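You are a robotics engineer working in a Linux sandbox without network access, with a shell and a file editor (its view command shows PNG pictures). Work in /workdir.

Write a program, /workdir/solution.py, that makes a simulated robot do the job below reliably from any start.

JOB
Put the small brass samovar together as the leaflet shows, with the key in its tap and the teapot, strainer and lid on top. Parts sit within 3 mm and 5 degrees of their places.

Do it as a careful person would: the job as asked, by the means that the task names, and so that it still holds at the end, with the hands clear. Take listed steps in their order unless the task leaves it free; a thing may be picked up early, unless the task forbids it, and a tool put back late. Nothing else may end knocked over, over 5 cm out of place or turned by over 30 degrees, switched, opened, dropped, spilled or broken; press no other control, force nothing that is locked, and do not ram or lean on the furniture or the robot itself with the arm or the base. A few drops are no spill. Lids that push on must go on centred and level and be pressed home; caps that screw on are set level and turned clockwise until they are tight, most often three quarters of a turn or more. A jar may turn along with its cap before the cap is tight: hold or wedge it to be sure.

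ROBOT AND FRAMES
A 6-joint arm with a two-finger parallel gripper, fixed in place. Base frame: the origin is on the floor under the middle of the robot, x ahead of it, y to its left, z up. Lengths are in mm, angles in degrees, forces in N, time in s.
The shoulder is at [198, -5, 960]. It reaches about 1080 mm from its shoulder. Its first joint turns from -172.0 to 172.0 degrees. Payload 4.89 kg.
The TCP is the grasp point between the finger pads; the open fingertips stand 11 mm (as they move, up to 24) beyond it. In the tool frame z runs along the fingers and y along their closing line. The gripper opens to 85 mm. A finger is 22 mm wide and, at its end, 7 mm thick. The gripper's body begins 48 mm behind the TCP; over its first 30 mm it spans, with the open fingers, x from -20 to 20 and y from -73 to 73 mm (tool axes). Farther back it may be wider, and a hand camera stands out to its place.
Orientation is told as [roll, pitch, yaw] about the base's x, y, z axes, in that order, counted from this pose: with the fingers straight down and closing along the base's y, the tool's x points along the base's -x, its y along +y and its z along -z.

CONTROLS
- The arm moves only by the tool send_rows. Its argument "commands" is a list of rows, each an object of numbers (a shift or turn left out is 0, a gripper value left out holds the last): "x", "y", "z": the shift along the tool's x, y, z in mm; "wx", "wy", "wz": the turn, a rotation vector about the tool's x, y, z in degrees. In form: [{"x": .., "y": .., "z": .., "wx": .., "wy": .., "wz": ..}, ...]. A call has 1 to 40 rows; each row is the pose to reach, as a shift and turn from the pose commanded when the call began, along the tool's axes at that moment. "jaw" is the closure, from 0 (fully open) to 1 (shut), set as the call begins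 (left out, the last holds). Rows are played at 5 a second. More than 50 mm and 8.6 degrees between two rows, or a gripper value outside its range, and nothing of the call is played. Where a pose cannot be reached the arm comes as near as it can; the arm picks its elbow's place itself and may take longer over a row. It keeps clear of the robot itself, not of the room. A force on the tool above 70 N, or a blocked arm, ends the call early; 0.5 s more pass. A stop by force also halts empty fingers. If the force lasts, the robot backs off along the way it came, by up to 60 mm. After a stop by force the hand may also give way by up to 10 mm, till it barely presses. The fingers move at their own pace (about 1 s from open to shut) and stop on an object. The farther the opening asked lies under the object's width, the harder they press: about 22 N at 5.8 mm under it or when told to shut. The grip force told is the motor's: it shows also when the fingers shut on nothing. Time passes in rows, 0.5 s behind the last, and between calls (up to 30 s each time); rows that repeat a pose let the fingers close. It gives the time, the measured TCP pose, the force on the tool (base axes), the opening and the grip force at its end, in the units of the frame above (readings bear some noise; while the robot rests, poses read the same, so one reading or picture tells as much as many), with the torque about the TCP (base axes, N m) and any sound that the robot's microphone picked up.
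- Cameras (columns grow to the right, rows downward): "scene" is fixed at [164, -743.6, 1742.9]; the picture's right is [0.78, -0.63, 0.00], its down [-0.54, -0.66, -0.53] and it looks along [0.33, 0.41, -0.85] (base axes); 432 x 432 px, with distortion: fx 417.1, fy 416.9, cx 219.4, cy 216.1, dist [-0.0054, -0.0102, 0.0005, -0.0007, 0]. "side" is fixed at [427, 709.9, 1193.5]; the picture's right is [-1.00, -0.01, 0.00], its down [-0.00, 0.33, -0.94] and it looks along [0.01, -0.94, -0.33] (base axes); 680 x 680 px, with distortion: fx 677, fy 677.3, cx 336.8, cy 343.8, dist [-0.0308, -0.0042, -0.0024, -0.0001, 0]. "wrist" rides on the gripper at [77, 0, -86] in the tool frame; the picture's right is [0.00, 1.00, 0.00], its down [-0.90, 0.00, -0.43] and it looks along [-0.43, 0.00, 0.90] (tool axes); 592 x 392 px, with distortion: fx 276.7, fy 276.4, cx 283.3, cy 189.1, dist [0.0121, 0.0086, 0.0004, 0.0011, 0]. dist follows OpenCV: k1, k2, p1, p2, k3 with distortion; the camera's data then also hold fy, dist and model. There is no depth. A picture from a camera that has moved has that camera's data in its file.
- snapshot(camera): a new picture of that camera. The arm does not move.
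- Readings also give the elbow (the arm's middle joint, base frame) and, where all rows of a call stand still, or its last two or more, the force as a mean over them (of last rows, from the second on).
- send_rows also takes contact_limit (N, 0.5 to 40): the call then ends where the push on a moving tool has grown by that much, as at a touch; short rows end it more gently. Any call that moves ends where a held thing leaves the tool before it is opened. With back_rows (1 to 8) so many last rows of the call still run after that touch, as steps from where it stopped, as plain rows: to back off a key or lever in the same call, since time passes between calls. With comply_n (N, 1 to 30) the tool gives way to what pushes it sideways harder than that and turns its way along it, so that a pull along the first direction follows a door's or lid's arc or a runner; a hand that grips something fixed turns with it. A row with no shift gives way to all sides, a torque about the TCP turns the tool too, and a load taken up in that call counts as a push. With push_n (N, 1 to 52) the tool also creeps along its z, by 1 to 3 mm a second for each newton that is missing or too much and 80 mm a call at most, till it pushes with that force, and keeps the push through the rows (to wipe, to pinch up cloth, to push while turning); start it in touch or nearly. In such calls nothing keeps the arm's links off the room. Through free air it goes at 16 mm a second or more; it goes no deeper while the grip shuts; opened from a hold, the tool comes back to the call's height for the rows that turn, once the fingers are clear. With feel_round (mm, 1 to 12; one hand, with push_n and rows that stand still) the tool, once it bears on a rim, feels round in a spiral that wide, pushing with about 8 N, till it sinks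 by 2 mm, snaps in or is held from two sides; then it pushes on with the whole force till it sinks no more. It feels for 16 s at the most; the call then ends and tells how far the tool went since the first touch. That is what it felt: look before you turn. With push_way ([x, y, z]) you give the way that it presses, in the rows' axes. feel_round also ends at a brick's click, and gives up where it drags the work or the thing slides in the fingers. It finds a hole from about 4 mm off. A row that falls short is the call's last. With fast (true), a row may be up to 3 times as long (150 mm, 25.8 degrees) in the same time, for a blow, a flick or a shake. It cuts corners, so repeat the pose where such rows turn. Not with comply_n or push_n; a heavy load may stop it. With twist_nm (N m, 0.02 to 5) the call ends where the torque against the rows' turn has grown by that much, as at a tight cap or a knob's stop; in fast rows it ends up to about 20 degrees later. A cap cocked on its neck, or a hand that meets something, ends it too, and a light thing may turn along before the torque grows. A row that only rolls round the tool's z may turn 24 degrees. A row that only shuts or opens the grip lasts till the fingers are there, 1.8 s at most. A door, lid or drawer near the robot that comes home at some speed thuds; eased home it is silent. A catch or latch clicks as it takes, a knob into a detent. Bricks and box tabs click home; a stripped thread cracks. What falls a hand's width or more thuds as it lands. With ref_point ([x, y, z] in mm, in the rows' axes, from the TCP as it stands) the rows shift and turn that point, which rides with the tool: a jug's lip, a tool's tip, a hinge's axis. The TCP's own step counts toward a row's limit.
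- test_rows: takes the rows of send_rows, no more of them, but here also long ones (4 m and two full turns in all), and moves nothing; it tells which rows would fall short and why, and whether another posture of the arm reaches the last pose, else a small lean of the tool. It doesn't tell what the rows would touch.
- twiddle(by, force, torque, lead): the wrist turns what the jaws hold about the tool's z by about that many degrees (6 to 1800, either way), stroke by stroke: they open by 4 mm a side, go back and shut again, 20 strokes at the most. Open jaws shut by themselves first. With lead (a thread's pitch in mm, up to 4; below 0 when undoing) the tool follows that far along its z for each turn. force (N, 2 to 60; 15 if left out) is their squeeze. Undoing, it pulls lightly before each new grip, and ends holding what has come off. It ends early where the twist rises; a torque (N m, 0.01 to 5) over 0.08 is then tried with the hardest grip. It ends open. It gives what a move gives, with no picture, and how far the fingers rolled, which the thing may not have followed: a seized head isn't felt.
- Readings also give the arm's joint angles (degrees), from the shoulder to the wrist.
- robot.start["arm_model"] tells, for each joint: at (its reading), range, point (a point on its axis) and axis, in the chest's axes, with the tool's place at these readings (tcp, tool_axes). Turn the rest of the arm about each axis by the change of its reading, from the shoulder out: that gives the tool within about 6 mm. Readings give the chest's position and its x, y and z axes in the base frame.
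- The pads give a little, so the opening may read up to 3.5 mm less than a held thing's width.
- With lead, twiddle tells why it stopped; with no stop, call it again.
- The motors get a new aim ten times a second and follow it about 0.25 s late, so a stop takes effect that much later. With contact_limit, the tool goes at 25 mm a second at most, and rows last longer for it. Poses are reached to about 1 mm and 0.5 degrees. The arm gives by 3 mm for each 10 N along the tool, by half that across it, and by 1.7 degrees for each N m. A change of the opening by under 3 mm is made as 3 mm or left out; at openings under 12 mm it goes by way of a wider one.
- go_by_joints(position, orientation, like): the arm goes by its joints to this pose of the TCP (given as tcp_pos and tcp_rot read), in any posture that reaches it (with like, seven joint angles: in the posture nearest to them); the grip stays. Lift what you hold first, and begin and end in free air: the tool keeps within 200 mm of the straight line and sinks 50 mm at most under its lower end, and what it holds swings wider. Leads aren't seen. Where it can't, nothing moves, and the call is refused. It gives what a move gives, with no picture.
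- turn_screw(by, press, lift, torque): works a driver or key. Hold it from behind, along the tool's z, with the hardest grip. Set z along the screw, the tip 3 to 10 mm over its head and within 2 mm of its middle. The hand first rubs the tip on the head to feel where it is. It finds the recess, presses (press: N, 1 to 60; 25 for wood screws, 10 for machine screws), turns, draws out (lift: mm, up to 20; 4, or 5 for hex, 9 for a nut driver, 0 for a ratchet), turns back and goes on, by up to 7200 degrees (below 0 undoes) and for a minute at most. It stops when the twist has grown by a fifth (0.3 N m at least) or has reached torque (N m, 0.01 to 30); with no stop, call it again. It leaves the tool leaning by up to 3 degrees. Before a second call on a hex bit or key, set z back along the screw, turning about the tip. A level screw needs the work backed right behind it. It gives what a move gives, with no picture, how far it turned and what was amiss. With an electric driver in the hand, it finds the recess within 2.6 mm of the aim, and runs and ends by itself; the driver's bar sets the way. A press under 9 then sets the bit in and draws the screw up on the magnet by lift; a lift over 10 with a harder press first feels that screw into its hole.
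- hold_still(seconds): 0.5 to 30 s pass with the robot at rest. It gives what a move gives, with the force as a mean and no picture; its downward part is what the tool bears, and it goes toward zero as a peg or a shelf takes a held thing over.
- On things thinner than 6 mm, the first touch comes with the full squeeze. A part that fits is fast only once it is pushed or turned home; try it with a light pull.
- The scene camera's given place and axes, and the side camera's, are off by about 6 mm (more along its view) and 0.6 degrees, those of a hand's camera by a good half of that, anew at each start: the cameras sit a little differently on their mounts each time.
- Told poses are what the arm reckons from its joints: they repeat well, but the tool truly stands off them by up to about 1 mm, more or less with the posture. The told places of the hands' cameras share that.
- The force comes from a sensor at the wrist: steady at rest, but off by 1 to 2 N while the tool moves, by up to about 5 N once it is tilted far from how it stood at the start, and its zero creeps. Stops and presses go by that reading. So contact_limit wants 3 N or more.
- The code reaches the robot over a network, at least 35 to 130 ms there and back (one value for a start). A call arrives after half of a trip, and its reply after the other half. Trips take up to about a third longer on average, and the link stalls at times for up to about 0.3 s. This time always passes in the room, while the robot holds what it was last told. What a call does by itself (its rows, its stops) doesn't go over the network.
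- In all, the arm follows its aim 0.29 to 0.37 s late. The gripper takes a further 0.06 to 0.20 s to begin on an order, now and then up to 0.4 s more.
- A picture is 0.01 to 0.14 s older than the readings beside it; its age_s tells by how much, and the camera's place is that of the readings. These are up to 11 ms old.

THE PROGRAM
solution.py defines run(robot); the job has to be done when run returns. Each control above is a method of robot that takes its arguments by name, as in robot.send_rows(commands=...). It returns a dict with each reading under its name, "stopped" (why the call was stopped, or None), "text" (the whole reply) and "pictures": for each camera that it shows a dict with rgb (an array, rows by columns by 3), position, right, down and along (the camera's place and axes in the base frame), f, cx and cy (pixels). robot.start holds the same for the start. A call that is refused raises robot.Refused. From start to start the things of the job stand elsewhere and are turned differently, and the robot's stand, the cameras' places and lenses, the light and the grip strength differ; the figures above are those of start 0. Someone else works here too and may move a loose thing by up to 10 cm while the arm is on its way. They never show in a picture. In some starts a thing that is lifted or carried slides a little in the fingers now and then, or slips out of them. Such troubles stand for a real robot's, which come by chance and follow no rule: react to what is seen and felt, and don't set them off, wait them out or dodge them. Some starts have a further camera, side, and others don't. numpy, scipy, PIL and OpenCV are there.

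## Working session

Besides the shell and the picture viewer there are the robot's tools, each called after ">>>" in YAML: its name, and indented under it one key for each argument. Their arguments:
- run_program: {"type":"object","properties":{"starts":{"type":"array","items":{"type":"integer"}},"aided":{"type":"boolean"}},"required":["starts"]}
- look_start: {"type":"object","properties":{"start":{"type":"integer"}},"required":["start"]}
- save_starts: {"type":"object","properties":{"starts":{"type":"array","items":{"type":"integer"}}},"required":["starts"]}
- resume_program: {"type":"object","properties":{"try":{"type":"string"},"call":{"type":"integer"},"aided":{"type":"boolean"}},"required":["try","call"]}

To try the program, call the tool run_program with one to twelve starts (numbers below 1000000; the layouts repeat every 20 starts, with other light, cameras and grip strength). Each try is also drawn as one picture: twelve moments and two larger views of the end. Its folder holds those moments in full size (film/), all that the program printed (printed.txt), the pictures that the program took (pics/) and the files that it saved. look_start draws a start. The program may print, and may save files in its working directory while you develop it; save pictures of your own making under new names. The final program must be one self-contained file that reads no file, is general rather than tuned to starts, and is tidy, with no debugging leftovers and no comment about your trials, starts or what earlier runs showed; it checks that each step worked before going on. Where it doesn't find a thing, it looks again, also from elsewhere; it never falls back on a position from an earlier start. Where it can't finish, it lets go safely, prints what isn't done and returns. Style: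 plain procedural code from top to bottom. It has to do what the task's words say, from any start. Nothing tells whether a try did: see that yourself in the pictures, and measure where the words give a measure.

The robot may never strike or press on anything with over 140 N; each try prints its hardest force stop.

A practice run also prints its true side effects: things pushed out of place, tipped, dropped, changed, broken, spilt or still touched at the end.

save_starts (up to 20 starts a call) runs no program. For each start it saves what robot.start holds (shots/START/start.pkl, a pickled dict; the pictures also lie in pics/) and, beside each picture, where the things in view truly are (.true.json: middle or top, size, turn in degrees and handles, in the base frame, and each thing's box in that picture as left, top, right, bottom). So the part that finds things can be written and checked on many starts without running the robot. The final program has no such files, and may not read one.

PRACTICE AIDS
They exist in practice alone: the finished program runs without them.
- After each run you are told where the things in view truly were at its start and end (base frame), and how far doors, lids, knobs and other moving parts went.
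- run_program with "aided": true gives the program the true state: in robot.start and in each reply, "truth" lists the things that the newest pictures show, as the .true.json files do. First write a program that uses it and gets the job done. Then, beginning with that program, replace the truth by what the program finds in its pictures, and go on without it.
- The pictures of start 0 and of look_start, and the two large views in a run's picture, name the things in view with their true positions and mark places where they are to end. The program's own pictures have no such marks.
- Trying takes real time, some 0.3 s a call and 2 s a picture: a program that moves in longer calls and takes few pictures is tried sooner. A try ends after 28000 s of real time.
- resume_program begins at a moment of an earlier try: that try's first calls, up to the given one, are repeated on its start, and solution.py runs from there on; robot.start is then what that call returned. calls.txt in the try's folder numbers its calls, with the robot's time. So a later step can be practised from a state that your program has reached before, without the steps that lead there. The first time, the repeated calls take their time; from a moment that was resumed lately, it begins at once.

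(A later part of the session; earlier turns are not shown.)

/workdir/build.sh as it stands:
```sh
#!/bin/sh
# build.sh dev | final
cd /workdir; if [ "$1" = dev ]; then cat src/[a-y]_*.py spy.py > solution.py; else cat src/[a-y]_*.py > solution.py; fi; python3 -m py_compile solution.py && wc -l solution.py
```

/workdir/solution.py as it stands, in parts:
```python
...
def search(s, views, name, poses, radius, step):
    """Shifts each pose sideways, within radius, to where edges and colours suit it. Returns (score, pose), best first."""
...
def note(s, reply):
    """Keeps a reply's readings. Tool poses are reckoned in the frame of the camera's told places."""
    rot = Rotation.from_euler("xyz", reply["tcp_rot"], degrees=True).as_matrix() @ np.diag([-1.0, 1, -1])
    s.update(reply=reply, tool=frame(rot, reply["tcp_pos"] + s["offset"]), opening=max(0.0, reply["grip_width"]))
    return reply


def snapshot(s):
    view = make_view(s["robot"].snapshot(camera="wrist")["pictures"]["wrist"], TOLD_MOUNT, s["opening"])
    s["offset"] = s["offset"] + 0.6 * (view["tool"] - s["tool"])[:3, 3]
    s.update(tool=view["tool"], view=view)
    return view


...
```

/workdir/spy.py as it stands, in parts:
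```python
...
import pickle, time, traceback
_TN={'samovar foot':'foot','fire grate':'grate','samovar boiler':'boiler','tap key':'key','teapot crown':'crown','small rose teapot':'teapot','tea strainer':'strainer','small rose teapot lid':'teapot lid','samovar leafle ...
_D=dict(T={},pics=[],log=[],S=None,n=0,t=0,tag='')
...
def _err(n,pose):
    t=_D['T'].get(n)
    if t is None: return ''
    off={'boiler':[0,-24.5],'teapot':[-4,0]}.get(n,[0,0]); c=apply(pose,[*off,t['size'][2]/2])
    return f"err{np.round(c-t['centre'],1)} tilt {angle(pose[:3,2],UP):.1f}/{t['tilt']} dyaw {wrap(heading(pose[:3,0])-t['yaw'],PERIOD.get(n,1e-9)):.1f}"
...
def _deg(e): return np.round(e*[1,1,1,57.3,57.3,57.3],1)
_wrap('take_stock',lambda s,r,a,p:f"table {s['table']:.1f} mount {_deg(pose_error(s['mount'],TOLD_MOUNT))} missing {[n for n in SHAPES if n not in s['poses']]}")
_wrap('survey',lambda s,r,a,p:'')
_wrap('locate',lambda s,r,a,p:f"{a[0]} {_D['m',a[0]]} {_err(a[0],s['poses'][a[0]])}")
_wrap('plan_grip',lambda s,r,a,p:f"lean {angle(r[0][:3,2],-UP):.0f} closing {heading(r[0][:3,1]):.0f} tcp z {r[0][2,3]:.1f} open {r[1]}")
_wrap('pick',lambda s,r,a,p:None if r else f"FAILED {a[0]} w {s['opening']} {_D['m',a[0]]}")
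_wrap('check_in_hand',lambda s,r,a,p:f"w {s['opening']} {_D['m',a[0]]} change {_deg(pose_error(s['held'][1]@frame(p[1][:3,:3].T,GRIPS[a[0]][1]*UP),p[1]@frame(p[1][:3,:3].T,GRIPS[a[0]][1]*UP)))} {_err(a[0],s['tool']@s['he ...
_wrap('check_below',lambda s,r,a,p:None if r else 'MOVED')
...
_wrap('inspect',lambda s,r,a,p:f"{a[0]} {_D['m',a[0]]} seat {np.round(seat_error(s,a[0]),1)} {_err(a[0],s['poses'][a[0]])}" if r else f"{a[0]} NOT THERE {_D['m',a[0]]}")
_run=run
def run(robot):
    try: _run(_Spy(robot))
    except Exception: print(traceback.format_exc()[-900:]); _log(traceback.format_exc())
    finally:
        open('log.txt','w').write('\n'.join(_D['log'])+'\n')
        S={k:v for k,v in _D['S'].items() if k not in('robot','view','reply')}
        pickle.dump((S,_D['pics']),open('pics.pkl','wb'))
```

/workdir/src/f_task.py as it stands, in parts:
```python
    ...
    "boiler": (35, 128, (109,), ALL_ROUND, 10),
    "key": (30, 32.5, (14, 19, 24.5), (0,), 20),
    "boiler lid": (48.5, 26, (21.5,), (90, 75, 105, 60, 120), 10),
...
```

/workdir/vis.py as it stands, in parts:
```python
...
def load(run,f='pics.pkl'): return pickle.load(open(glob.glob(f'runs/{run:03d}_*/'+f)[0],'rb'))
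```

View /workdir/runs/013_start17/film.png

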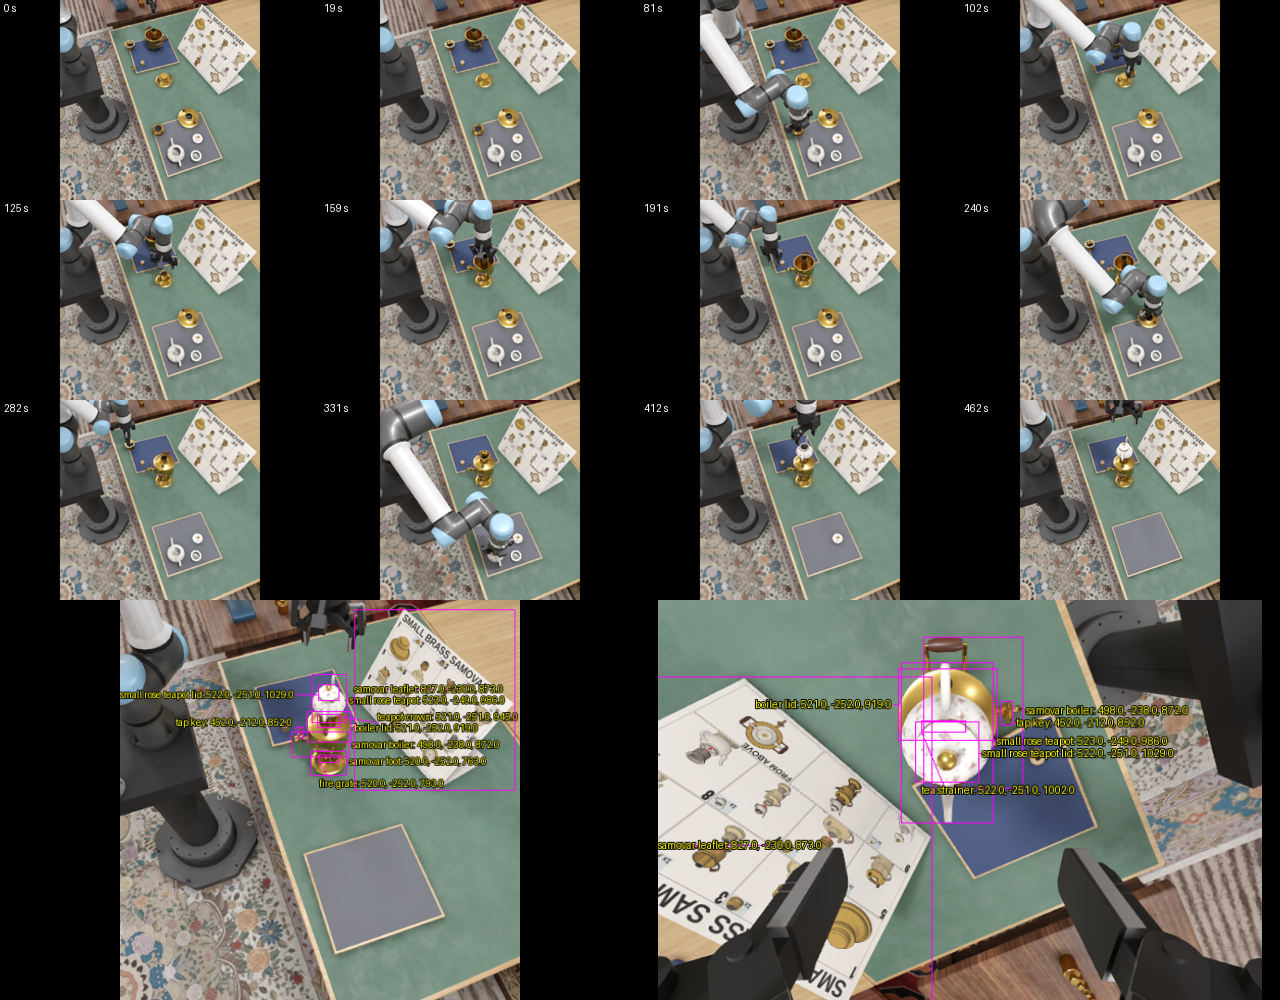

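```bash
cd /workdir; python3 - <<'E'
p='src/f_task.py'; t=open(p).read()
t=t.replace('''(14, 19, 24.5), (0,), 20),''','''(14, 19, 24.5), (0,), 40),''')
open(p,'w').write(t)
p='spy.py'; t=open(p).read()
t=t.replace("'teapot':[-4,0]","'teapot':[-2,0]")
t=t.replace('''_run=run
''','''_ap=add_part
def add_part(s,name):
    import copy
    _D.setdefault('states',{})[name]=(_D['n'],copy.deepcopy({k:v for k,v in s.items() if k not in('robot','view','reply')}))
    if _RESUME and name in s['seated']: return
    return _ap(s,name)
_RESUME=None
#RESUME#
if _RESUME:
    def take_stock(s):
        import base64
        n,S=pickle.loads(base64.b64decode(_RESUME)); _D['n']=n; S.pop('tool'); S.pop('opening'); s.update(S); note(s,s['robot'].start); _D['S']=s; snapshot(s)
_run=run
''')
t=t.replace("        pickle.dump((S,","        pickle.dump(_D.get('states',{}),open('states.pkl','wb'))\n        pickle.dump((S,")
open(p,'w').write(t)
E
cat > resume.py <<'E'
# resume.py TRYDIR PART : builds dev solution that resumes at add_part(PART)
import sys,pickle,base64,os
os.system('./build.sh dev'); st=pickle.load(open(f'runs/{sys.argv[1]}/states.pkl','rb'))[sys.argv[2]]
t=open('solution.py').read().replace('#RESUME#','_RESUME='+repr(base64.b64encode(pickle.dumps(st)))); open('solution.py','w').write(t); print('call',st[0])
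E
cat > sumry.py <<'E'
# sumry.py RUN [starts]: the unusual lines of the logs
import sys,glob,re
for d in sorted(glob.glob(f'runs/{sys.argv[1]}_start*'),key=lambda d:int(d.split('start')[1])):
    if sys.argv[2:] and d.split('start')[1] not in sys.argv[2:]: continue
    print('==',d,open(d+'/printed.txt').read().strip()[-200:]); part=''; seen={}
    for l in open(d+'/log.txt'):
        l=l.rstrip(); w=l.split(); odd=False
        if len(w)<4: continue
        k=w[3]
        nums=lambda key:[float(x) for x in re.search(key+r' ?\[([^\]]*)\]',l).group(1).split()] if re.search(key+r' ?\[',l) else [0]
        if k=='locate': part=l.split('locate ')[1].split(' [')[0]; seen[part]=seen.get(part,0)+1; odd=seen[part]>1
        if k=='survey': seen[k]=seen.get(k,0)+1; odd=seen[k]>1
        if k=='take_stock': odd='missing []' not in l
        if k in('locate','check_in_hand','inspect'):
            m=re.search(r'tilt ([\d.]+)/(\d+) dyaw (\S+)',l)
            odd|=not m or max(map(abs,nums('err')))>2.6 or abs(float(m[1])-float(m[2]))>2.2 or abs(float(m[3]))>2.5 or max(map(abs,nums('change')))>1.3 or max(nums('seat'))>2
        elif k=='plan_grip': odd=float(w[5])>12
        elif k=='lower': odd=float(w[5])>(7.5 if part=='strainer' else 2) or max(map(abs,nums('force')))>4.5
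        elif k=='STOP': odd='changed' not in l and 'force on the tool c' not in l
        elif k not in('survey','take_stock'): odd=True
        if odd: print('  ',part,'|',re.sub(r'\s+',' ',l)[:170])
E
./build.sh dev
```

```text
1263 solution.py
```

>>> run_program:
  starts: [62,63,64,65,66,67,68,69,70,71,72,73]
  aided: true

```text
start 62: the program ran to its end; ended at 614 s after 346 calls; force stops 0; side effects: sv pot was dropped, not set down; sv lid was dropped, not set down; picture: runs/014_start62/film.png
truly, at the start (base frame, mm): samovar foot middle [651.0, -240.0, 763.0], turned -168.0 degrees; fire grate middle [508.0, -458.0, 766.0], turned 175.0 degrees; samovar boiler middle [627.0, -9.0, 819.0], turned 142.0 degrees; tap key middle [463.0, 56.0, 774.0], turned -107.0 degrees; boiler lid middle [610.0, -440.0, 768.0], turned -90.0 degrees; teapot crown middle [451.0, 167.0, 767.0], turned 42.0 degrees; small rose teapot middle [440.0, -604.0, 781.0], turned 169.0 degrees; tea strainer middle [561.0, -652.0, 758.0], turned -126.0 degrees; small rose teapot lid middle [650.0, -618.0, 765.0], turned 105.0 degrees; blue felt board middle [560.0, 42.0, 755.0], turned -96.0 degrees
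truly, at the end (base frame, mm): samovar foot middle [651.0, -240.0, 763.0], turned -168.0 degrees; fire grate middle [652.0, -240.0, 793.0], turned 155.0 degrees; samovar boiler middle [628.0, -231.0, 872.0], turned -110.0 degrees; tap key middle [578.0, -212.0, 852.0], turned -111.0 degrees; boiler lid middle [652.0, -240.0, 919.0], turned -111.0 degrees; teapot crown middle [652.0, -240.0, 945.0], turned -33.0 degrees; small rose teapot middle [623.0, -70.0, 781.0], turned 122.0 degrees; tea strainer middle [561.0, -652.0, 758.0], turned -126.0 degrees; small rose teapot lid middle [650.0, -618.0, 765.0], turned 105.0 degrees; blue felt board middle [560.0, 42.0, 755.0], turned -96.0 degrees; samovar leaflet middle [873.0, -154.0, 873.0], turned -86.0 degrees
Stopped: the teapot could not be seated. Not put on: teapot, strainer, teapot lid.

start 63: the program ran to its end; ended at 485 s after 266 calls; force stops 0; side effects: none; picture: runs/014_start63/film.png
truly, at the start (base frame, mm): samovar foot middle [576.0, -309.0, 763.0], turned -21.0 degrees; fire grate middle [407.0, -489.0, 764.0], turned 125.0 degrees; samovar boiler middle [580.0, 72.0, 819.0], turned -174.0 degrees; tap key middle [440.0, -3.0, 774.0], turned 108.0 degrees; boiler lid middle [564.0, -457.0, 766.0], turned -92.0 degrees; teapot crown middle [405.0, 100.0, 765.0], turned -130.0 degrees; small rose teapot middle [440.0, -695.0, 781.0], turned 139.0 degrees; tea strainer middle [565.0, -685.0, 767.0], turned -90.0 degrees; small rose teapot lid middle [617.0, -596.0, 765.0], turned -106.0 degrees
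truly, at the end (base frame, mm): samovar foot middle [576.0, -309.0, 763.0], turned -21.0 degrees; fire grate middle [576.0, -310.0, 793.0], turned 105.0 degrees; samovar boiler middle [560.0, -291.0, 872.0], turned -140.0 degrees; tap key middle [526.0, -250.0, 852.0], turned 40.0 degrees; boiler lid middle [577.0, -310.0, 919.0], turned -140.0 degrees; teapot crown middle [576.0, -311.0, 945.0], turned -131.0 degrees; small rose teapot middle [577.0, -309.0, 986.0], turned -140.0 degrees; tea strainer middle [575.0, -310.0, 1002.0], turned -110.0 degrees; small rose teapot lid middle [575.0, -310.0, 1029.0], turned -85.0 degrees; samovar leaflet middle [844.0, -233.0, 873.0], turned -96.0 degrees
The samovar is put together.

start 64: the program ran to its end; ended at 579 s after 325 calls; force stops 0; side effects: none; picture: runs/014_start64/film.png
truly, at the start (base frame, mm): samovar foot middle [566.0, -251.0, 763.0], turned 22.0 degrees; fire grate middle [470.0, -478.0, 766.0], turned -98.0 degrees; samovar boiler middle [631.0, 49.0, 819.0], turned -78.0 degrees; tap key middle [573.0, -133.0, 765.0], turned 78.0 degrees; boiler lid middle [628.0, -462.0, 768.0], turned 117.0 degrees; teapot crown middle [485.0, 34.0, 767.0], turned 18.0 degrees; small rose teapot middle [524.0, -617.0, 781.0], turned -90.0 degrees; tea strainer middle [611.0, -691.0, 767.0], turned -132.0 degrees; small rose teapot lid middle [704.0, -678.0, 765.0], turned -147.0 degrees
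truly, at the end (base frame, mm): samovar foot middle [566.0, -251.0, 763.0], turned 22.0 degrees; fire grate middle [566.0, -251.0, 793.0], turned -78.0 degrees; samovar boiler middle [550.0, -232.0, 872.0], turned -140.0 degrees; tap key middle [516.0, -191.0, 852.0], turned 40.0 degrees; boiler lid middle [566.0, -252.0, 919.0], turned -140.0 degrees; teapot crown middle [567.0, -251.0, 945.0], turned 39.0 degrees; small rose teapot middle [569.0, -249.0, 986.0], turned -140.0 degrees; tea strainer middle [568.0, -250.0, 1002.0], turned -97.0 degrees; small rose teapot lid middle [568.0, -250.0, 1029.0], turned -126.0 degrees
The samovar is put together.

start 65: the program ran to its end; ended at 578 s after 332 calls; force stops 0; side effects: sv sieve is still touched; picture: runs/014_start65/film.png
truly, at the start (base frame, mm): samovar foot middle [688.0, -191.0, 763.0], turned -13.0 degrees; fire grate middle [542.0, -385.0, 766.0], turned -46.0 degrees; samovar boiler middle [730.0, 214.0, 819.0], turned 127.0 degrees; tap key middle [531.0, 25.0, 774.0], turned 114.0 degrees; boiler lid middle [710.0, -440.0, 768.0], turned -90.0 degrees; teapot crown middle [514.0, 208.0, 763.0], turned -55.0 degrees; small rose teapot middle [578.0, -609.0, 781.0], turned -102.0 degrees; tea strainer middle [678.0, -622.0, 767.0], turned 76.0 degrees; small rose teapot lid middle [761.0, -645.0, 760.0], turned 94.0 degrees; blue felt board middle [661.0, 86.0, 755.0], turned -81.0 degrees
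truly, at the end (base frame, mm): samovar foot middle [688.0, -191.0, 763.0], turned -13.0 degrees; fire grate middle [688.0, -191.0, 793.0], turned -27.0 degrees; samovar boiler middle [663.0, -182.0, 872.0], turned -111.0 degrees; tap key middle [613.0, -163.0, 852.0], turned 68.0 degrees; boiler lid middle [687.0, -191.0, 919.0], turned -111.0 degrees; teapot crown middle [687.0, -191.0, 945.0], turned 133.0 degrees; small rose teapot middle [687.0, -188.0, 986.0], turned -111.0 degrees; tea strainer middle [686.0, -191.0, 1125.0], turned 84.0 degrees; small rose teapot lid middle [761.0, -645.0, 760.0], turned 94.0 degrees; samovar leaflet middle [949.0, -250.0, 873.0], turned -89.0 degrees
Stopped: the strainer does not go into its seat. Not put on: strainer, teapot lid.

start 66: the program ran to its end; ended at 479 s after 274 calls; force stops 0; side effects: none; picture: runs/014_start66/film.png
truly, at the start (base frame, mm): samovar foot middle [464.0, -190.0, 763.0], turned -162.0 degrees; fire grate middle [350.0, -380.0, 764.0], turned 53.0 degrees; samovar boiler middle [588.0, 25.0, 819.0], turned 106.0 degrees; tap key middle [435.0, 125.0, 774.0], turned 15.0 degrees; boiler lid middle [497.0, -368.0, 768.0], turned -140.0 degrees; teapot crown middle [373.0, 208.0, 764.0], turned -11.0 degrees; small rose teapot middle [405.0, -634.0, 777.0], turned 75.0 degrees; tea strainer middle [508.0, -578.0, 767.0], turned -92.0 degrees; small rose teapot lid middle [579.0, -624.0, 765.0], turned -109.0 degrees; blue felt board middle [519.0, 90.0, 755.0], turned -89.0 degrees
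truly, at the end (base frame, mm): samovar foot middle [464.0, -190.0, 763.0], turned -162.0 degrees; fire grate middle [465.0, -191.0, 793.0], turned 14.0 degrees; samovar boiler middle [442.0, -177.0, 872.0], turned -120.0 degrees; tap key middle [395.0, -150.0, 852.0], turned 60.0 degrees; boiler lid middle [465.0, -190.0, 919.0], turned -120.0 degrees; teapot crown middle [464.0, -189.0, 945.0], turned -71.0 degrees; small rose teapot middle [466.0, -188.0, 986.0], turned -120.0 degrees; tea strainer middle [465.0, -189.0, 1002.0], turned -91.0 degrees; small rose teapot lid middle [464.0, -188.0, 1029.0], turned -87.0 degrees
The samovar is put together.

start 67: the program ran to its end; ended at 507 s after 286 calls; force stops 0; side effects: none; picture: runs/014_start67/film.png
truly, at the start (base frame, mm): samovar foot middle [622.0, -228.0, 763.0], turned -59.0 degrees; fire grate middle [433.0, -406.0, 763.0], turned 165.0 degrees; samovar boiler middle [595.0, 54.0, 819.0], turned -79.0 degrees; tap key middle [457.0, -38.0, 774.0], turned -168.0 degrees; boiler lid middle [616.0, -412.0, 767.0], turned 126.0 degrees; teapot crown middle [416.0, 34.0, 764.0], turned -152.0 degrees; small rose teapot middle [434.0, -664.0, 781.0], turned -92.0 degrees; tea strainer middle [533.0, -599.0, 767.0], turned 34.0 degrees; small rose teapot lid middle [633.0, -669.0, 765.0], turned 88.0 degrees; blue felt board middle [571.0, 24.0, 755.0], turned -79.0 degrees
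truly, at the end (base frame, mm): samovar foot middle [622.0, -228.0, 763.0], turned -59.0 degrees; fire grate middle [622.0, -228.0, 793.0], turned -135.0 degrees; samovar boiler middle [598.0, -218.0, 872.0], turned -111.0 degrees; tap key middle [548.0, -199.0, 852.0], turned -111.0 degrees; boiler lid middle [622.0, -227.0, 919.0], turned 69.0 degrees; teapot crown middle [622.0, -226.0, 945.0], turned 116.0 degrees; small rose teapot middle [624.0, -225.0, 986.0], turned -111.0 degrees; tea strainer middle [623.0, -227.0, 1002.0], turned 45.0 degrees; small rose teapot lid middle [623.0, -226.0, 1029.0], turned 117.0 degrees; samovar leaflet middle [878.0, -206.0, 873.0], turned -82.0 degrees
The samovar is put together.

start 68: the program ran to its end; ended at 483 s after 279 calls; force stops 0; side effects: none; picture: runs/014_start68/film.png
truly, at the start (base frame, mm): samovar foot middle [603.0, -150.0, 763.0], turned 159.0 degrees; fire grate middle [478.0, -398.0, 766.0], turned 171.0 degrees; samovar boiler middle [597.0, 255.0, 819.0], turned 106.0 degrees; tap key middle [512.0, 92.0, 774.0], turned -88.0 degrees; boiler lid middle [649.0, -380.0, 768.0], turned -89.0 degrees; teapot crown middle [540.0, 4.0, 767.0], turned -43.0 degrees; small rose teapot middle [490.0, -572.0, 781.0], turned 172.0 degrees; tea strainer middle [608.0, -588.0, 762.0], turned -71.0 degrees; small rose teapot lid middle [690.0, -519.0, 765.0], turned -89.0 degrees
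truly, at the end (base frame, mm): samovar foot middle [603.0, -150.0, 763.0], turned 159.0 degrees; fire grate middle [603.0, -150.0, 793.0], turned -153.0 degrees; samovar boiler middle [579.0, -142.0, 872.0], turned -109.0 degrees; tap key middle [529.0, -124.0, 852.0], turned -110.0 degrees; boiler lid middle [604.0, -150.0, 919.0], turned -109.0 degrees; teapot crown middle [604.0, -150.0, 945.0], turned -112.0 degrees; small rose teapot middle [604.0, -148.0, 986.0], turned -109.0 degrees; tea strainer middle [603.0, -151.0, 1002.0], turned -44.0 degrees; small rose teapot lid middle [602.0, -151.0, 1029.0], turned -79.0 degrees
The samovar is put together.

start 69: the program ran to its end; ended at 478 s after 273 calls; force stops 0; side effects: none; picture: runs/014_start69/film.png
truly, at the start (base frame, mm): samovar foot middle [740.0, -196.0, 763.0], turned 20.0 degrees; fire grate middle [605.0, -317.0, 763.0], turned 103.0 degrees; samovar boiler middle [743.0, 176.0, 819.0], turned -114.0 degrees; tap key middle [641.0, 246.0, 774.0], turned 130.0 degrees; boiler lid middle [747.0, -357.0, 768.0], turned 19.0 degrees; teapot crown middle [647.0, 40.0, 765.0], turned -78.0 degrees; small rose teapot middle [634.0, -588.0, 781.0], turned 18.0 degrees; tea strainer middle [751.0, -593.0, 763.0], turned -172.0 degrees; small rose teapot lid middle [802.0, -495.0, 765.0], turned 23.0 degrees; blue felt board middle [706.0, 165.0, 755.0], turned -114.0 degrees
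truly, at the end (base frame, mm): samovar foot middle [740.0, -196.0, 763.0], turned 20.0 degrees; fire grate middle [740.0, -196.0, 793.0], turned 163.0 degrees; samovar boiler middle [719.0, -180.0, 872.0], turned -127.0 degrees; tap key middle [676.0, -148.0, 852.0], turned 54.0 degrees; boiler lid middle [739.0, -196.0, 919.0], turned 53.0 degrees; teapot crown middle [739.0, -196.0, 945.0], turned -146.0 degrees; small rose teapot middle [741.0, -194.0, 986.0], turned -127.0 degrees; tea strainer middle [739.0, -195.0, 1002.0], turned -139.0 degrees; small rose teapot lid middle [739.0, -195.0, 1029.0], turned 40.0 degrees; samovar leaflet middle [1038.0, -231.0, 873.0], turned -79.0 degrees
The samovar is put together.

start 70: the program ran to its end; ended at 263 s after 146 calls; force stops 0; side effects: sv lid is still touched; picture: runs/014_start70/film.png
truly, at the start (base frame, mm): samovar foot middle [733.0, -220.0, 763.0], turned 55.0 degrees; fire grate middle [651.0, -425.0, 766.0], turned 123.0 degrees; samovar boiler middle [734.0, 0.0, 819.0], turned -22.0 degrees; tap key middle [595.0, -95.0, 774.0], turned -29.0 degrees; boiler lid middle [762.0, -477.0, 768.0], turned -90.0 degrees; teapot crown middle [577.0, 157.0, 765.0], turned 1.0 degrees; small rose teapot middle [633.0, -580.0, 781.0], turned -90.0 degrees; tea strainer middle [718.0, -622.0, 767.0], turned -90.0 degrees; small rose teapot lid middle [812.0, -696.0, 756.0], turned -13.0 degrees
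truly, at the end (base frame, mm): samovar foot middle [733.0, -220.0, 763.0], turned 55.0 degrees; fire grate middle [732.0, -220.0, 793.0], turned 143.0 degrees; samovar boiler middle [707.0, -212.0, 872.0], turned -110.0 degrees; tap key middle [657.0, -194.0, 852.0], turned -110.0 degrees; boiler lid middle [675.0, -481.0, 850.0], turned -90.0 degrees; teapot crown middle [577.0, 157.0, 765.0], turned 1.0 degrees; small rose teapot middle [632.0, -580.0, 781.0], turned -88.0 degrees; tea strainer middle [718.0, -622.0, 767.0], turned -90.0 degrees; small rose teapot lid middle [812.0, -696.0, 756.0], turned -13.0 degrees; grey felt board middle [702.0, -537.0, 744.0], turned -90.0 degrees; samovar leaflet middle [1017.0, -307.0, 873.0], turned -75.0 degrees
Stopped: no clear way for the arm. Not put on: boiler lid, crown, teapot, strainer, teapot lid.

start 71: the program ran to its end; ended at 367 s after 209 calls; force stops 0; side effects: sv crown on the floor; picture: runs/014_start71/film.png
truly, at the start (base frame, mm): samovar foot middle [630.0, -77.0, 763.0], turned -179.0 degrees; fire grate middle [553.0, -339.0, 766.0], turned -77.0 degrees; samovar boiler middle [678.0, 171.0, 819.0], turned -92.0 degrees; tap key middle [672.0, 40.0, 774.0], turned -73.0 degrees; boiler lid middle [717.0, -291.0, 768.0], turned 140.0 degrees; teapot crown middle [521.0, 194.0, 767.0], turned -111.0 degrees; small rose teapot middle [545.0, -552.0, 778.0], turned -171.0 degrees; tea strainer middle [612.0, -432.0, 767.0], turned 127.0 degrees; small rose teapot lid middle [745.0, -521.0, 765.0], turned -113.0 degrees
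truly, at the end (base frame, mm): samovar foot middle [630.0, -77.0, 763.0], turned -179.0 degrees; fire grate middle [630.0, -77.0, 793.0], turned -61.0 degrees; samovar boiler middle [608.0, -91.0, 872.0], turned -60.0 degrees; tap key middle [562.0, -117.0, 852.0], turned 120.0 degrees; boiler lid middle [630.0, -77.0, 919.0], turned 120.0 degrees; teapot crown middle [-113.0, 258.0, 24.0], turned -87.0 degrees; small rose teapot middle [545.0, -552.0, 778.0], turned -171.0 degrees; tea strainer middle [612.0, -432.0, 767.0], turned 127.0 degrees; small rose teapot lid middle [745.0, -521.0, 765.0], turned -113.0 degrees; blue felt board middle [649.0, 147.0, 755.0], turned -92.0 degrees
Stopped: the crown was not found. Not put on: crown, teapot, strainer, teapot lid.

start 72: the program ran to its end; ended at 504 s after 281 calls; force stops 0; side effects: none; picture: runs/014_start72/film.png
truly, at the start (base frame, mm): samovar foot middle [548.0, -165.0, 763.0], turned 58.0 degrees; fire grate middle [413.0, -360.0, 766.0], turned -133.0 degrees; samovar boiler middle [604.0, 194.0, 819.0], turned 109.0 degrees; tap key middle [427.0, 0.0, 774.0], turned -161.0 degrees; boiler lid middle [612.0, -330.0, 768.0], turned -105.0 degrees; teapot crown middle [391.0, 157.0, 763.0], turned -129.0 degrees; small rose teapot middle [447.0, -539.0, 781.0], turned -3.0 degrees; tea strainer middle [615.0, -448.0, 767.0], turned 125.0 degrees; small rose teapot lid middle [570.0, -563.0, 765.0], turned -107.0 degrees; grey felt board middle [551.0, -448.0, 744.0], turned -89.0 degrees
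truly, at the end (base frame, mm): samovar foot middle [449.0, -151.0, 763.0], turned 59.0 degrees; fire grate middle [448.0, -151.0, 793.0], turned -114.0 degrees; samovar boiler middle [428.0, -135.0, 872.0], turned -130.0 degrees; tap key middle [386.0, -101.0, 852.0], turned -129.0 degrees; boiler lid middle [448.0, -151.0, 919.0], turned -129.0 degrees; teapot crown middle [448.0, -151.0, 945.0], turned 121.0 degrees; small rose teapot middle [450.0, -150.0, 986.0], turned -130.0 degrees; tea strainer middle [448.0, -151.0, 1002.0], turned 93.0 degrees; small rose teapot lid middle [448.0, -151.0, 1029.0], turned -96.0 degrees
The samovar is put together.

start 73: the program ran to its end; ended at 469 s after 272 calls; force stops 0; side effects: none; picture: runs/014_start73/film.png
truly, at the start (base frame, mm): samovar foot middle [698.0, -202.0, 763.0], turned 176.0 degrees; fire grate middle [598.0, -347.0, 766.0], turned 74.0 degrees; samovar boiler middle [773.0, 59.0, 819.0], turned 18.0 degrees; tap key middle [650.0, 214.0, 774.0], turned -5.0 degrees; boiler lid middle [764.0, -370.0, 768.0], turned -119.0 degrees; teapot crown middle [571.0, 240.0, 765.0], turned 73.0 degrees; small rose teapot middle [584.0, -530.0, 781.0], turned 74.0 degrees; tea strainer middle [687.0, -568.0, 767.0], turned -30.0 degrees; small rose teapot lid middle [806.0, -565.0, 765.0], turned 36.0 degrees
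truly, at the end (base frame, mm): samovar foot middle [698.0, -202.0, 763.0], turned 176.0 degrees; fire grate middle [697.0, -203.0, 793.0], turned 94.0 degrees; samovar boiler middle [673.0, -195.0, 872.0], turned -110.0 degrees; tap key middle [622.0, -176.0, 852.0], turned -108.0 degrees; boiler lid middle [697.0, -205.0, 919.0], turned -111.0 degrees; teapot crown middle [697.0, -205.0, 945.0], turned 3.0 degrees; small rose teapot middle [698.0, -203.0, 986.0], turned -110.0 degrees; tea strainer middle [696.0, -205.0, 1002.0], turned -37.0 degrees; small rose teapot lid middle [695.0, -205.0, 1029.0], turned 45.0 degrees
The samovar is put together.
```

```bash
cd /workdir; python3 sumry.py 014
```

```text
== runs/014_start62 Stopped: the teapot could not be seated. Not put on: teapot, strainer, teapot lid.
   boiler lid | [121 p39 241s] pick FAILED boiler lid w 62.8 [0.74 0.75 0.05]
   boiler lid | [133 p45 259s] locate boiler lid [0.73 0.7 ] err[ 0.8 -0. -0.1] tilt 0.2/0 dyaw 0.6
   boiler lid | [143 p47 275s] STOP stopped in row 5: the held thing left the tool; [-0.1, -0.2, 0.3]
   boiler lid | [144 p48 275s] check_in_hand LOST w 3.5
   boiler lid | [156 p54 293s] locate boiler lid [0.75 0.71] err[1. 0.1 0.1] tilt 0.1/0 dyaw 1.2
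   boiler lid | [166 p56 311s] STOP stopped in row 9: the held thing left the tool; [-0.5, -0.7, 0.9]
   boiler lid | [167 p57 311s] check_in_hand LOST w 4.7
   boiler lid | [179 p63 329s] locate boiler lid [0.77 0.71] err[0.4 0.6 0.1] tilt 0.2/0 dyaw 0.2
   boiler lid | [189 p65 346s] STOP stopped in row 4: the held thing left the tool; [-0.1, -0.5, 0.4]
   boiler lid | [190 p66 346s] check_in_hand LOST w 0.0
   boiler lid | [194 p68 352s] locate boiler lid [0.77 0.73] err[ 0.7 0.7 -0.9] tilt 0.6/0 dyaw 0.1
   teapot | [264 p86 474s] STOP stopped in row 12: the held thing left the tool; [-0.6, -0.1, 0.6]
   teapot | [265 p87 474s] check_in_hand LOST w 2.3
   teapot | [269 p89 479s] locate teapot [0.67 0.67] err[ 0.2 0.7 -1.4] tilt 0.9/0 dyaw 0.7
   teapot | [279 p91 495s] STOP stopped in row 5: the held thing left the tool; [0.0, -0.6, 0.1]
   teapot | [280 p92 495s] check_in_hand LOST w 0.0
   teapot | [284 p94 500s] locate teapot [0.7 0.69] err[ 0.3 0.7 -1.4] tilt 0.6/0 dyaw 0.6
   teapot | [293 p96 520s] STOP stopped in row 26: the held thing left the tool; [-0.2, -0.8, 0.3]
   teapot | [294 p97 520s] check_in_hand LOST w 21.1
   teapot | [327 p113 568s] survey
   teapot | [331 p115 581s] locate teapot [0.42 0.43] err[ 0.4 0.6 -1. ] tilt 2.7/180 dyaw 5.5
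   teapot | [333 p116 588s] pick FAILED teapot w 62.4 [0.42 0.41 0.32]
   teapot | [337 p118 594s] locate teapot [0.47 0.43] err[-2. 4.1 -0.8] tilt 1.1/180 dyaw -178.0
   teapot | [339 p119 600s] pick FAILED teapot w 62.4 [0.47 0.43 0.38]
   teapot | [343 p121 606s] locate teapot [0.46 0.44] err[ 0.3 1. -0.9] tilt 0.9/180 dyaw 1.6
   teapot | [345 p122 612s] pick FAILED teapot w 62.4 [0.46 0.43 0.36]
== runs/014_start63 The samovar is put together.
   key | [104 p33 208s] check_in_hand w 29.6 [0.33] change [-0. 0. 3.2 0. 0.1 0.2] err[ 0.2 -0.5 -3.6] tilt 0.1/2 dyaw -0.4
   key | [106 p34 210s] check_in_hand w 29.6 [0.33] change [ 0.1 -0. 3.8 0. 0.7 -0.3] err[ 0.4 -0.8 -7. ] tilt 0.6/2 dyaw 0.4
   crown | [149 p46 290s] plan_grip lean 20 closing 90 tcp z 35.9 open 73
== runs/014_start64 The samovar is put together.
   boiler | [67 p24 149s] STOP stopped in row 5: the held thing left the tool; [-0.3, 0.1, -0.2]
   boiler | [68 p25 149s] check_in_hand LOST w 0.0
   boiler | [80 p31 168s] locate boiler [0.69 0.66] err[1.6 0.1 0. ] tilt 0.3/0 dyaw 0.4
   boiler lid | [149 p50 289s] check_in_hand w 47.6 [0.57] change [ 0. 0.1 1.9 -0.2 -0.1 -0.5] err[-0.2 -0.4 0.9] tilt 0.3/0 dyaw -5.9
   boiler lid | [151 p51 291s] check_in_hand w 47.6 [0.58] change [-0. 0. 0.1 -0. 0.1 0.2] err[-0.3 -0.8 0.4] tilt 0.3/1 dyaw -6.1
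   boiler lid | [164 p53 313s] inspect boiler lid [0.73 0.7 ] seat [0.3 0.1 0.3 6.2] err[-0.1 -0.7 -0.1] tilt 0.3/0 dyaw 0.3
== runs/014_start65 Stopped: the strainer does not go into its seat. Not put on: strainer, teapot lid.
   key | [104 p34 208s] check_in_hand w 29.4 [0.31] change [-0.1 -0. 2.8 0. -0.9 -0.5] err[ 0.8 -0.7 -3. ] tilt 0.9/1 dyaw 2.2
   boiler lid | [132 p41 254s] check_in_hand w 47.7 [0.57] change [-0.1 -0. 1.8 0.1 0.1 0.7] err[ 1.1 -0.3 0.6] tilt 0.3/0 dyaw 4.4
   boiler lid | [134 p42 256s] check_in_hand w 47.7 [0.59] change [-0.1 0. 0.1 0. 0. 0.3] err[ 0.6 -0.3 1.2] tilt 0.3/0 dyaw 3.6
   boiler lid | [147 p44 278s] inspect boiler lid [0.72 0.6 ] seat [0.3 0. 0.3 4. ] err[ 0.3 -0.7 0.2] tilt 0.3/0 dyaw 0.2
   teapot | [220 p63 399s] check_in_hand w 46.8 [0.7] change [ 0.2 0. 3.8 0.1 -0.2 0.1] err[ 0.2 -0.1 1.3] tilt 0.3/0 dyaw -0.0
   strainer | [250 p71 449s] check_in_hand w 47.1 [0.72] change [-0.1 0. -3.1 -0.1 -0. -0. ] err[ 0.3 -0.1 0.2] tilt 0.4/1 dyaw -0.0
   strainer | [261 p72 467s] lower short 9.8 force [-0.1 -0.1 1.2]
   strainer | [275 p74 488s] lower short 9.8 force [ 0.5 -0.3 0.5]
   strainer | [288 p76 509s] lower short 9.8 force [ 0.3 -0.7 0.9]
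   strainer | [302 p78 531s] lower short 10.3 force [0. 0.1 0.9]
   strainer | [316 p80 552s] lower short 10.0 force [ 0.5 -0.4 0.2]
   strainer | [330 p82 574s] lower short 10.4 force [0.5 0.2 0.8]
== runs/014_start66 The samovar is put together.
== runs/014_start67 The samovar is put together.
   key | [106 p34 208s] check_in_hand w 29.6 [0.31] change [ 0. -0. 3.1 0.1 0.4 -0.2] err[ 0.5 0.3 -2.7] tilt 0.3/1 dyaw 0.4
   boiler lid | [133 p40 258s] STOP stopped in row 3: the held thing left the tool; [0.4, 0.5, 0.1]
   boiler lid | [134 p41 258s] check_in_hand LOST w 12.8
   boiler lid | [138 p43 263s] locate boiler lid [0.82 0.71] err[ 0.4 0.9 -0.8] tilt 7.6/8 dyaw 0.5
   crown | [166 p51 312s] plan_grip lean 20 closing 105 tcp z 35.9 open 73
== runs/014_start68 The samovar is put together.
   boiler | [83 p29 170s] check_in_hand w 35.2 [0.49] change [-0.2 -0. 3.1 0.1 0.2 -0.4] err[ 1.7 -0.1 -0.1] tilt 0.1/0 dyaw -2.6
   boiler lid | [143 p45 263s] check_in_hand w 47.9 [0.68] change [-0.1 -0.1 1.1 0.2 -0.1 2.3] err[-0.6 -1. 0.1] tilt 0.3/0 dyaw -0.1
   teapot | [203 p61 361s] check_in_hand w 46.8 [0.68] change [ 0.1 -0. 5.2 -0. -0. -0.1] err[ 0.5 -1.4 0. ] tilt 0.4/1 dyaw 0.4
== runs/014_start69 The samovar is put together.
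   key | [90 p30 184s] locate key [0.5 0.57] err[-0.6 -1. -0.3] tilt 2.5/0 dyaw 2.4
   key | [101 p33 201s] check_in_hand w 29.6 [0.39] change [ 0. -0. 3.1 -0.1 -0.2 0.4] err[-0. -1. -0.3] tilt 0.5/1 dyaw -0.5
   teapot | [189 p57 343s] check_in_hand w 46.7 [0.73] change [ 0.1 -0. 3.9 -0.2 -0.1 -0. ] err[-0.3 -0.7 0.3] tilt 0.4/1 dyaw 0.4
   strainer | [206 p62 371s] plan_grip lean 20 closing 15 tcp z 50.3 open 63
== runs/014_start70 Stopped: no clear way for the arm. Not put on: boiler lid, crown, teapot, strainer, teapot lid.
   boiler lid | [124 p39 230s] pick FAILED boiler lid w 62.4 [0.73 0.78 0.02]
   boiler lid | [136 p45 246s] locate boiler lid [0.8 0.75] err[-0.6 -1.3 1.1] tilt 0.1/0 dyaw 1.1
== runs/014_start71 Stopped: the crown was not found. Not put on: crown, teapot, strainer, teapot lid.
   key | [99 p32 197s] check_in_hand w 29.6 [0.42] change [-0.1 -0. 1.8 0.1 -0.3 -0.3] err[-0.6 -0.5 -2.2] tilt 0.4/0 dyaw -0.3
   key | [102 p33 207s] check_in_hand w 29.6 [0.31] change [ 0. 0. 2.6 0. 0.3 -0. ] err[-0.1 0.1 -4.1] tilt 0.4/0 dyaw -0.5
   key | [104 p34 209s] check_in_hand w 29.6 [0.28] change [0. 0. 0. 0. 0. 0.] err[ 0.2 -0.3 -4.5] tilt 0.1/0 dyaw -0.0
   crown | [161 p48 301s] STOP stopped in row 12: the held thing left the tool; [0.0, -0.4, 0.9]
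   crown | [162 p49 301s] check_in_hand LOST w 12.0
   crown | [163 p49 303s] STOP None [-0.1, -0.8, 0.2]
   crown | [187 p61 333s] survey
   crown | [208 p71 365s] survey
== runs/014_start72 The samovar is put together.
   strainer | [244 p72 446s] lower short 7.8 force [-0.2 -0.5 0.9]
== runs/014_start73 The samovar is put together.
   strainer | [241 p68 422s] inspect strainer [0.65 0.66] seat [1.5 0.4 2.3 0. ] err[-0.4 1.1 0.4] tilt 2.3/0 dyaw 0.0
```

```bash
cd /workdir; sed -n '138,146p;160,168p;184,191p' runs/014_start62/calls.txt | cut -c1-200; echo; sed -n '155,164p' runs/014_start71/calls.txt | cut -c1-200; grep -n 'lid\|teapot' runs/014_start62/log.txt | head -3; sed -n '/locate boiler lid/,/inspect boiler lid/p' runs/014_start62/log.txt | cut -c1-140;  sed -n '/locate teapot/,/survey/p' runs/014_start62/log.txt | cut -c1-140; sed -n '/locate crown/,/survey/p' runs/014_start71/log.txt | cut -c1-140
```

```text
138 267.2 s send_rows
139 269.9 s send_rows
140 271.7 s send_rows
141 273.3 s send_rows
142 273.4 s snapshot
143 275.4 s send_rows
144 275.5 s snapshot
145 277.0 s send_rows
146 277.1 s snapshot
160 300.2 s send_rows
161 301.6 s send_rows
162 304.2 s send_rows
163 306.5 s send_rows
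164 308.1 s send_rows
165 308.2 s snapshot
166 311.0 s send_rows
167 311.1 s snapshot
168 312.6 s send_rows
184 337.7 s send_rows
185 340.3 s send_rows
186 342.6 s send_rows
187 344.2 s send_rows
188 344.4 s snapshot
189 346.1 s send_rows
190 346.2 s snapshot
191 347.7 s send_rows

155 290.2 s send_rows
156 291.5 s send_rows
157 294.4 s send_rows
158 296.1 s send_rows
159 297.7 s send_rows
160 297.7 s snapshot
161 301.0 s send_rows
162 301.0 s snapshot
163 302.6 s send_rows
164 302.6 s snapshot
24:[119 p38 236s] locate boiler lid [0.74 0.75] err[0.9 0.6 0.1] tilt 0.1/0 dyaw -0.1
26:[121 p39 241s] pick FAILED boiler lid w 62.8 [0.74 0.75 0.05]
27:[133 p45 259s] locate boiler lid [0.73 0.7 ] err[ 0.8 -0.  -0.1] tilt 0.2/0 dyaw 0.6
[119 p38 236s] locate boiler lid [0.74 0.75] err[0.9 0.6 0.1] tilt 0.1/0 dyaw -0.1
[119 p38 236s] plan_grip lean 0 closing 90 tcp z 42.9 open 62.5
[121 p39 241s] pick FAILED boiler lid w 62.8 [0.74 0.75 0.05]
[133 p45 259s] locate boiler lid [0.73 0.7 ] err[ 0.8 -0.  -0.1] tilt 0.2/0 dyaw 0.6
[133 p45 259s] plan_grip lean 0 closing -90 tcp z 42.9 open 62.5
[142 p47 273s] check_in_hand w 48.0 [0.71] change [-0.  -0.2  0.   0.1  0.   0. ] err[1.3 0.2 0.8] tilt 0.2/0 dyaw 0.7
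[143 p47 275s]    STOP stopped in row 5: the held thing left the tool;   [-0.1, -0.2, 0.3]
[144 p48 275s] check_in_hand LOST w 3.5
[156 p54 293s] locate boiler lid [0.75 0.71] err[1.  0.1 0.1] tilt 0.1/0 dyaw 1.2
[156 p54 293s] plan_grip lean 0 closing -90 tcp z 42.9 open 62.5
[165 p56 308s] check_in_hand w 48.0 [0.72] change [-0.1 -0.1  0.   0.  -0.1  0.2] err[0.6 0.2 0.4] tilt 0.2/0 dyaw 0.6
[166 p56 311s]    STOP stopped in row 9: the held thing left the tool;   [-0.5, -0.7, 0.9]
[167 p57 311s] check_in_hand LOST w 4.7
[179 p63 329s] locate boiler lid [0.77 0.71] err[0.4 0.6 0.1] tilt 0.2/0 dyaw 0.2
[179 p63 329s] plan_grip lean 0 closing -90 tcp z 42.9 open 62.5
[188 p65 344s] check_in_hand w 48.0 [0.69] change [ 0.1 -0.2 -0.1  0.1 -0.1  0.1] err[ 0.9 -0.1  0.7] tilt 0.2/0 dyaw -0.1
[189 p65 346s]    STOP stopped in row 4: the held thing left the tool;   [-0.1, -0.5, 0.4]
[190 p66 346s] check_in_hand LOST w 0.0
[194 p68 352s] locate boiler lid [0.77 0.73] err[ 0.7  0.7 -0.9] tilt 0.6/0 dyaw 0.1
[194 p68 352s] plan_grip lean 0 closing -90 tcp z 42.9 open 62.5
[203 p70 366s] check_in_hand w 48.0 [0.71] change [-0.2 -0.1  0.1  0.1 -0.1 -0. ] err[0.4 0.6 0.2] tilt 0.2/0 dyaw 0.1
[205 p71 371s] check_in_hand w 48.0 [0.67] change [-0.  -0.1  0.1  0.   0.1  0. ] err[0.4 0.  0.1] tilt 0.5/1 dyaw 0.4
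[207 p72 372s] check_in_hand w 48.0 [0.7] change [-0.1 -0.   0.1  0.   0.1 -0. ] err[ 0.9  0.1 -0.2] tilt 0.1/0 dyaw 0.8
[214 p72 386s] lower short 0.5 force [-0.4  0.   2.3]
[220 p74 394s] inspect boiler lid [0.7  0.64] seat [0.9 0.6 0.2 0.1] err[0.5 0.6 0.2] tilt 0.2/0 dyaw -0.1
[254 p84 455s] locate teapot [0.72 0.74] err[ 1.  -0.1 -0.2] tilt 0.2/0 dyaw 0.4
[254 p84 455s] plan_grip lean 0 closing -90 tcp z 77.0 open 62
[263 p86 470s] check_in_hand w 47.2 [0.65] change [ 0.1  0.  -0.2 -0.  -0.2  0.2] err[ 0.9 -0.3  0.1] tilt 0.3/0 dyaw 0.3
[264 p86 474s]    STOP stopped in row 12: the held thing left the tool;  [-0.6, -0.1, 0.6]
[265 p87 474s] check_in_hand LOST w 2.3
[269 p89 479s] locate teapot [0.67 0.67] err[ 0.2  0.7 -1.4] tilt 0.9/0 dyaw 0.7
[269 p89 479s] plan_grip lean 0 closing -90 tcp z 77.0 open 62
[278 p91 493s] check_in_hand w 47.2 [0.61] change [ 0.1 -0.1 -0.3  0.3 -0.2 -0. ] err[ 0.6  0.9 -0.5] tilt 0.5/0 dyaw -0.3
[279 p91 495s]    STOP stopped in row 5: the held thing left the tool;   [0.0, -0.6, 0.1]
[280 p92 495s] check_in_hand LOST w 0.0
[284 p94 500s] locate teapot [0.7  0.69] err[ 0.3  0.7 -1.4] tilt 0.6/0 dyaw 0.6
[284 p94 500s] plan_grip lean 0 closing -90 tcp z 77.0 open 62
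[292 p96 514s] check_in_hand w 47.2 [0.64] change [ 0.1 -0.  -0.2  0.  -0.1  0.1] err[1.1 0.6 0.3] tilt 0.3/0 dyaw 0.5
[293 p96 520s]    STOP stopped in row 26: the held thing left the tool;  [-0.2, -0.8, 0.3]
[294 p97 520s] check_in_hand LOST w 21.1
[327 p113 568s] survey 
[331 p115 581s] locate teapot [0.42 0.43] err[ 0.4  0.6 -1. ] tilt 2.7/180 dyaw 5.5
[331 p115 581s] plan_grip lean 0 closing -90 tcp z 77.0 open 62
[333 p116 588s] pick FAILED teapot w 62.4 [0.42 0.41 0.32]
[337 p118 594s] locate teapot [0.47 0.43] err[-2.   4.1 -0.8] tilt 1.1/180 dyaw -178.0
[337 p118 594s] plan_grip lean 0 closing 90 tcp z 77.0 open 62
[339 p119 600s] pick FAILED teapot w 62.4 [0.47 0.43 0.38]
[343 p121 606s] locate teapot [0.46 0.44] err[ 0.3  1.  -0.9] tilt 0.9/180 dyaw 1.6
[343 p121 606s] plan_grip lean 0 closing -90 tcp z 77.0 open 62
[345 p122 612s] pick FAILED teapot w 62.4 [0.46 0.43 0.36]
[151 p46 285s] locate crown [0.7  0.68] err[-0.6 -0.5 -0.6] tilt 0.1/0 dyaw -0.0
[151 p46 285s] plan_grip lean 0 closing 90 tcp z 33.3 open 73
[160 p48 298s] check_in_hand w 58.0 [0.57] change [ 0.1  0.  -0.3 -0.  -0.1 -0. ] err[-0.6 -0.1 -0.3] tilt 0.1/0 dyaw -0.0
[161 p48 301s]    STOP stopped in row 12: the held thing left the tool;  [0.0, -0.4, 0.9]
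[162 p49 301s] check_in_hand LOST w 12.0
[163 p49 303s]    STOP None  [-0.1, -0.8, 0.2]
[187 p61 333s] survey 
```

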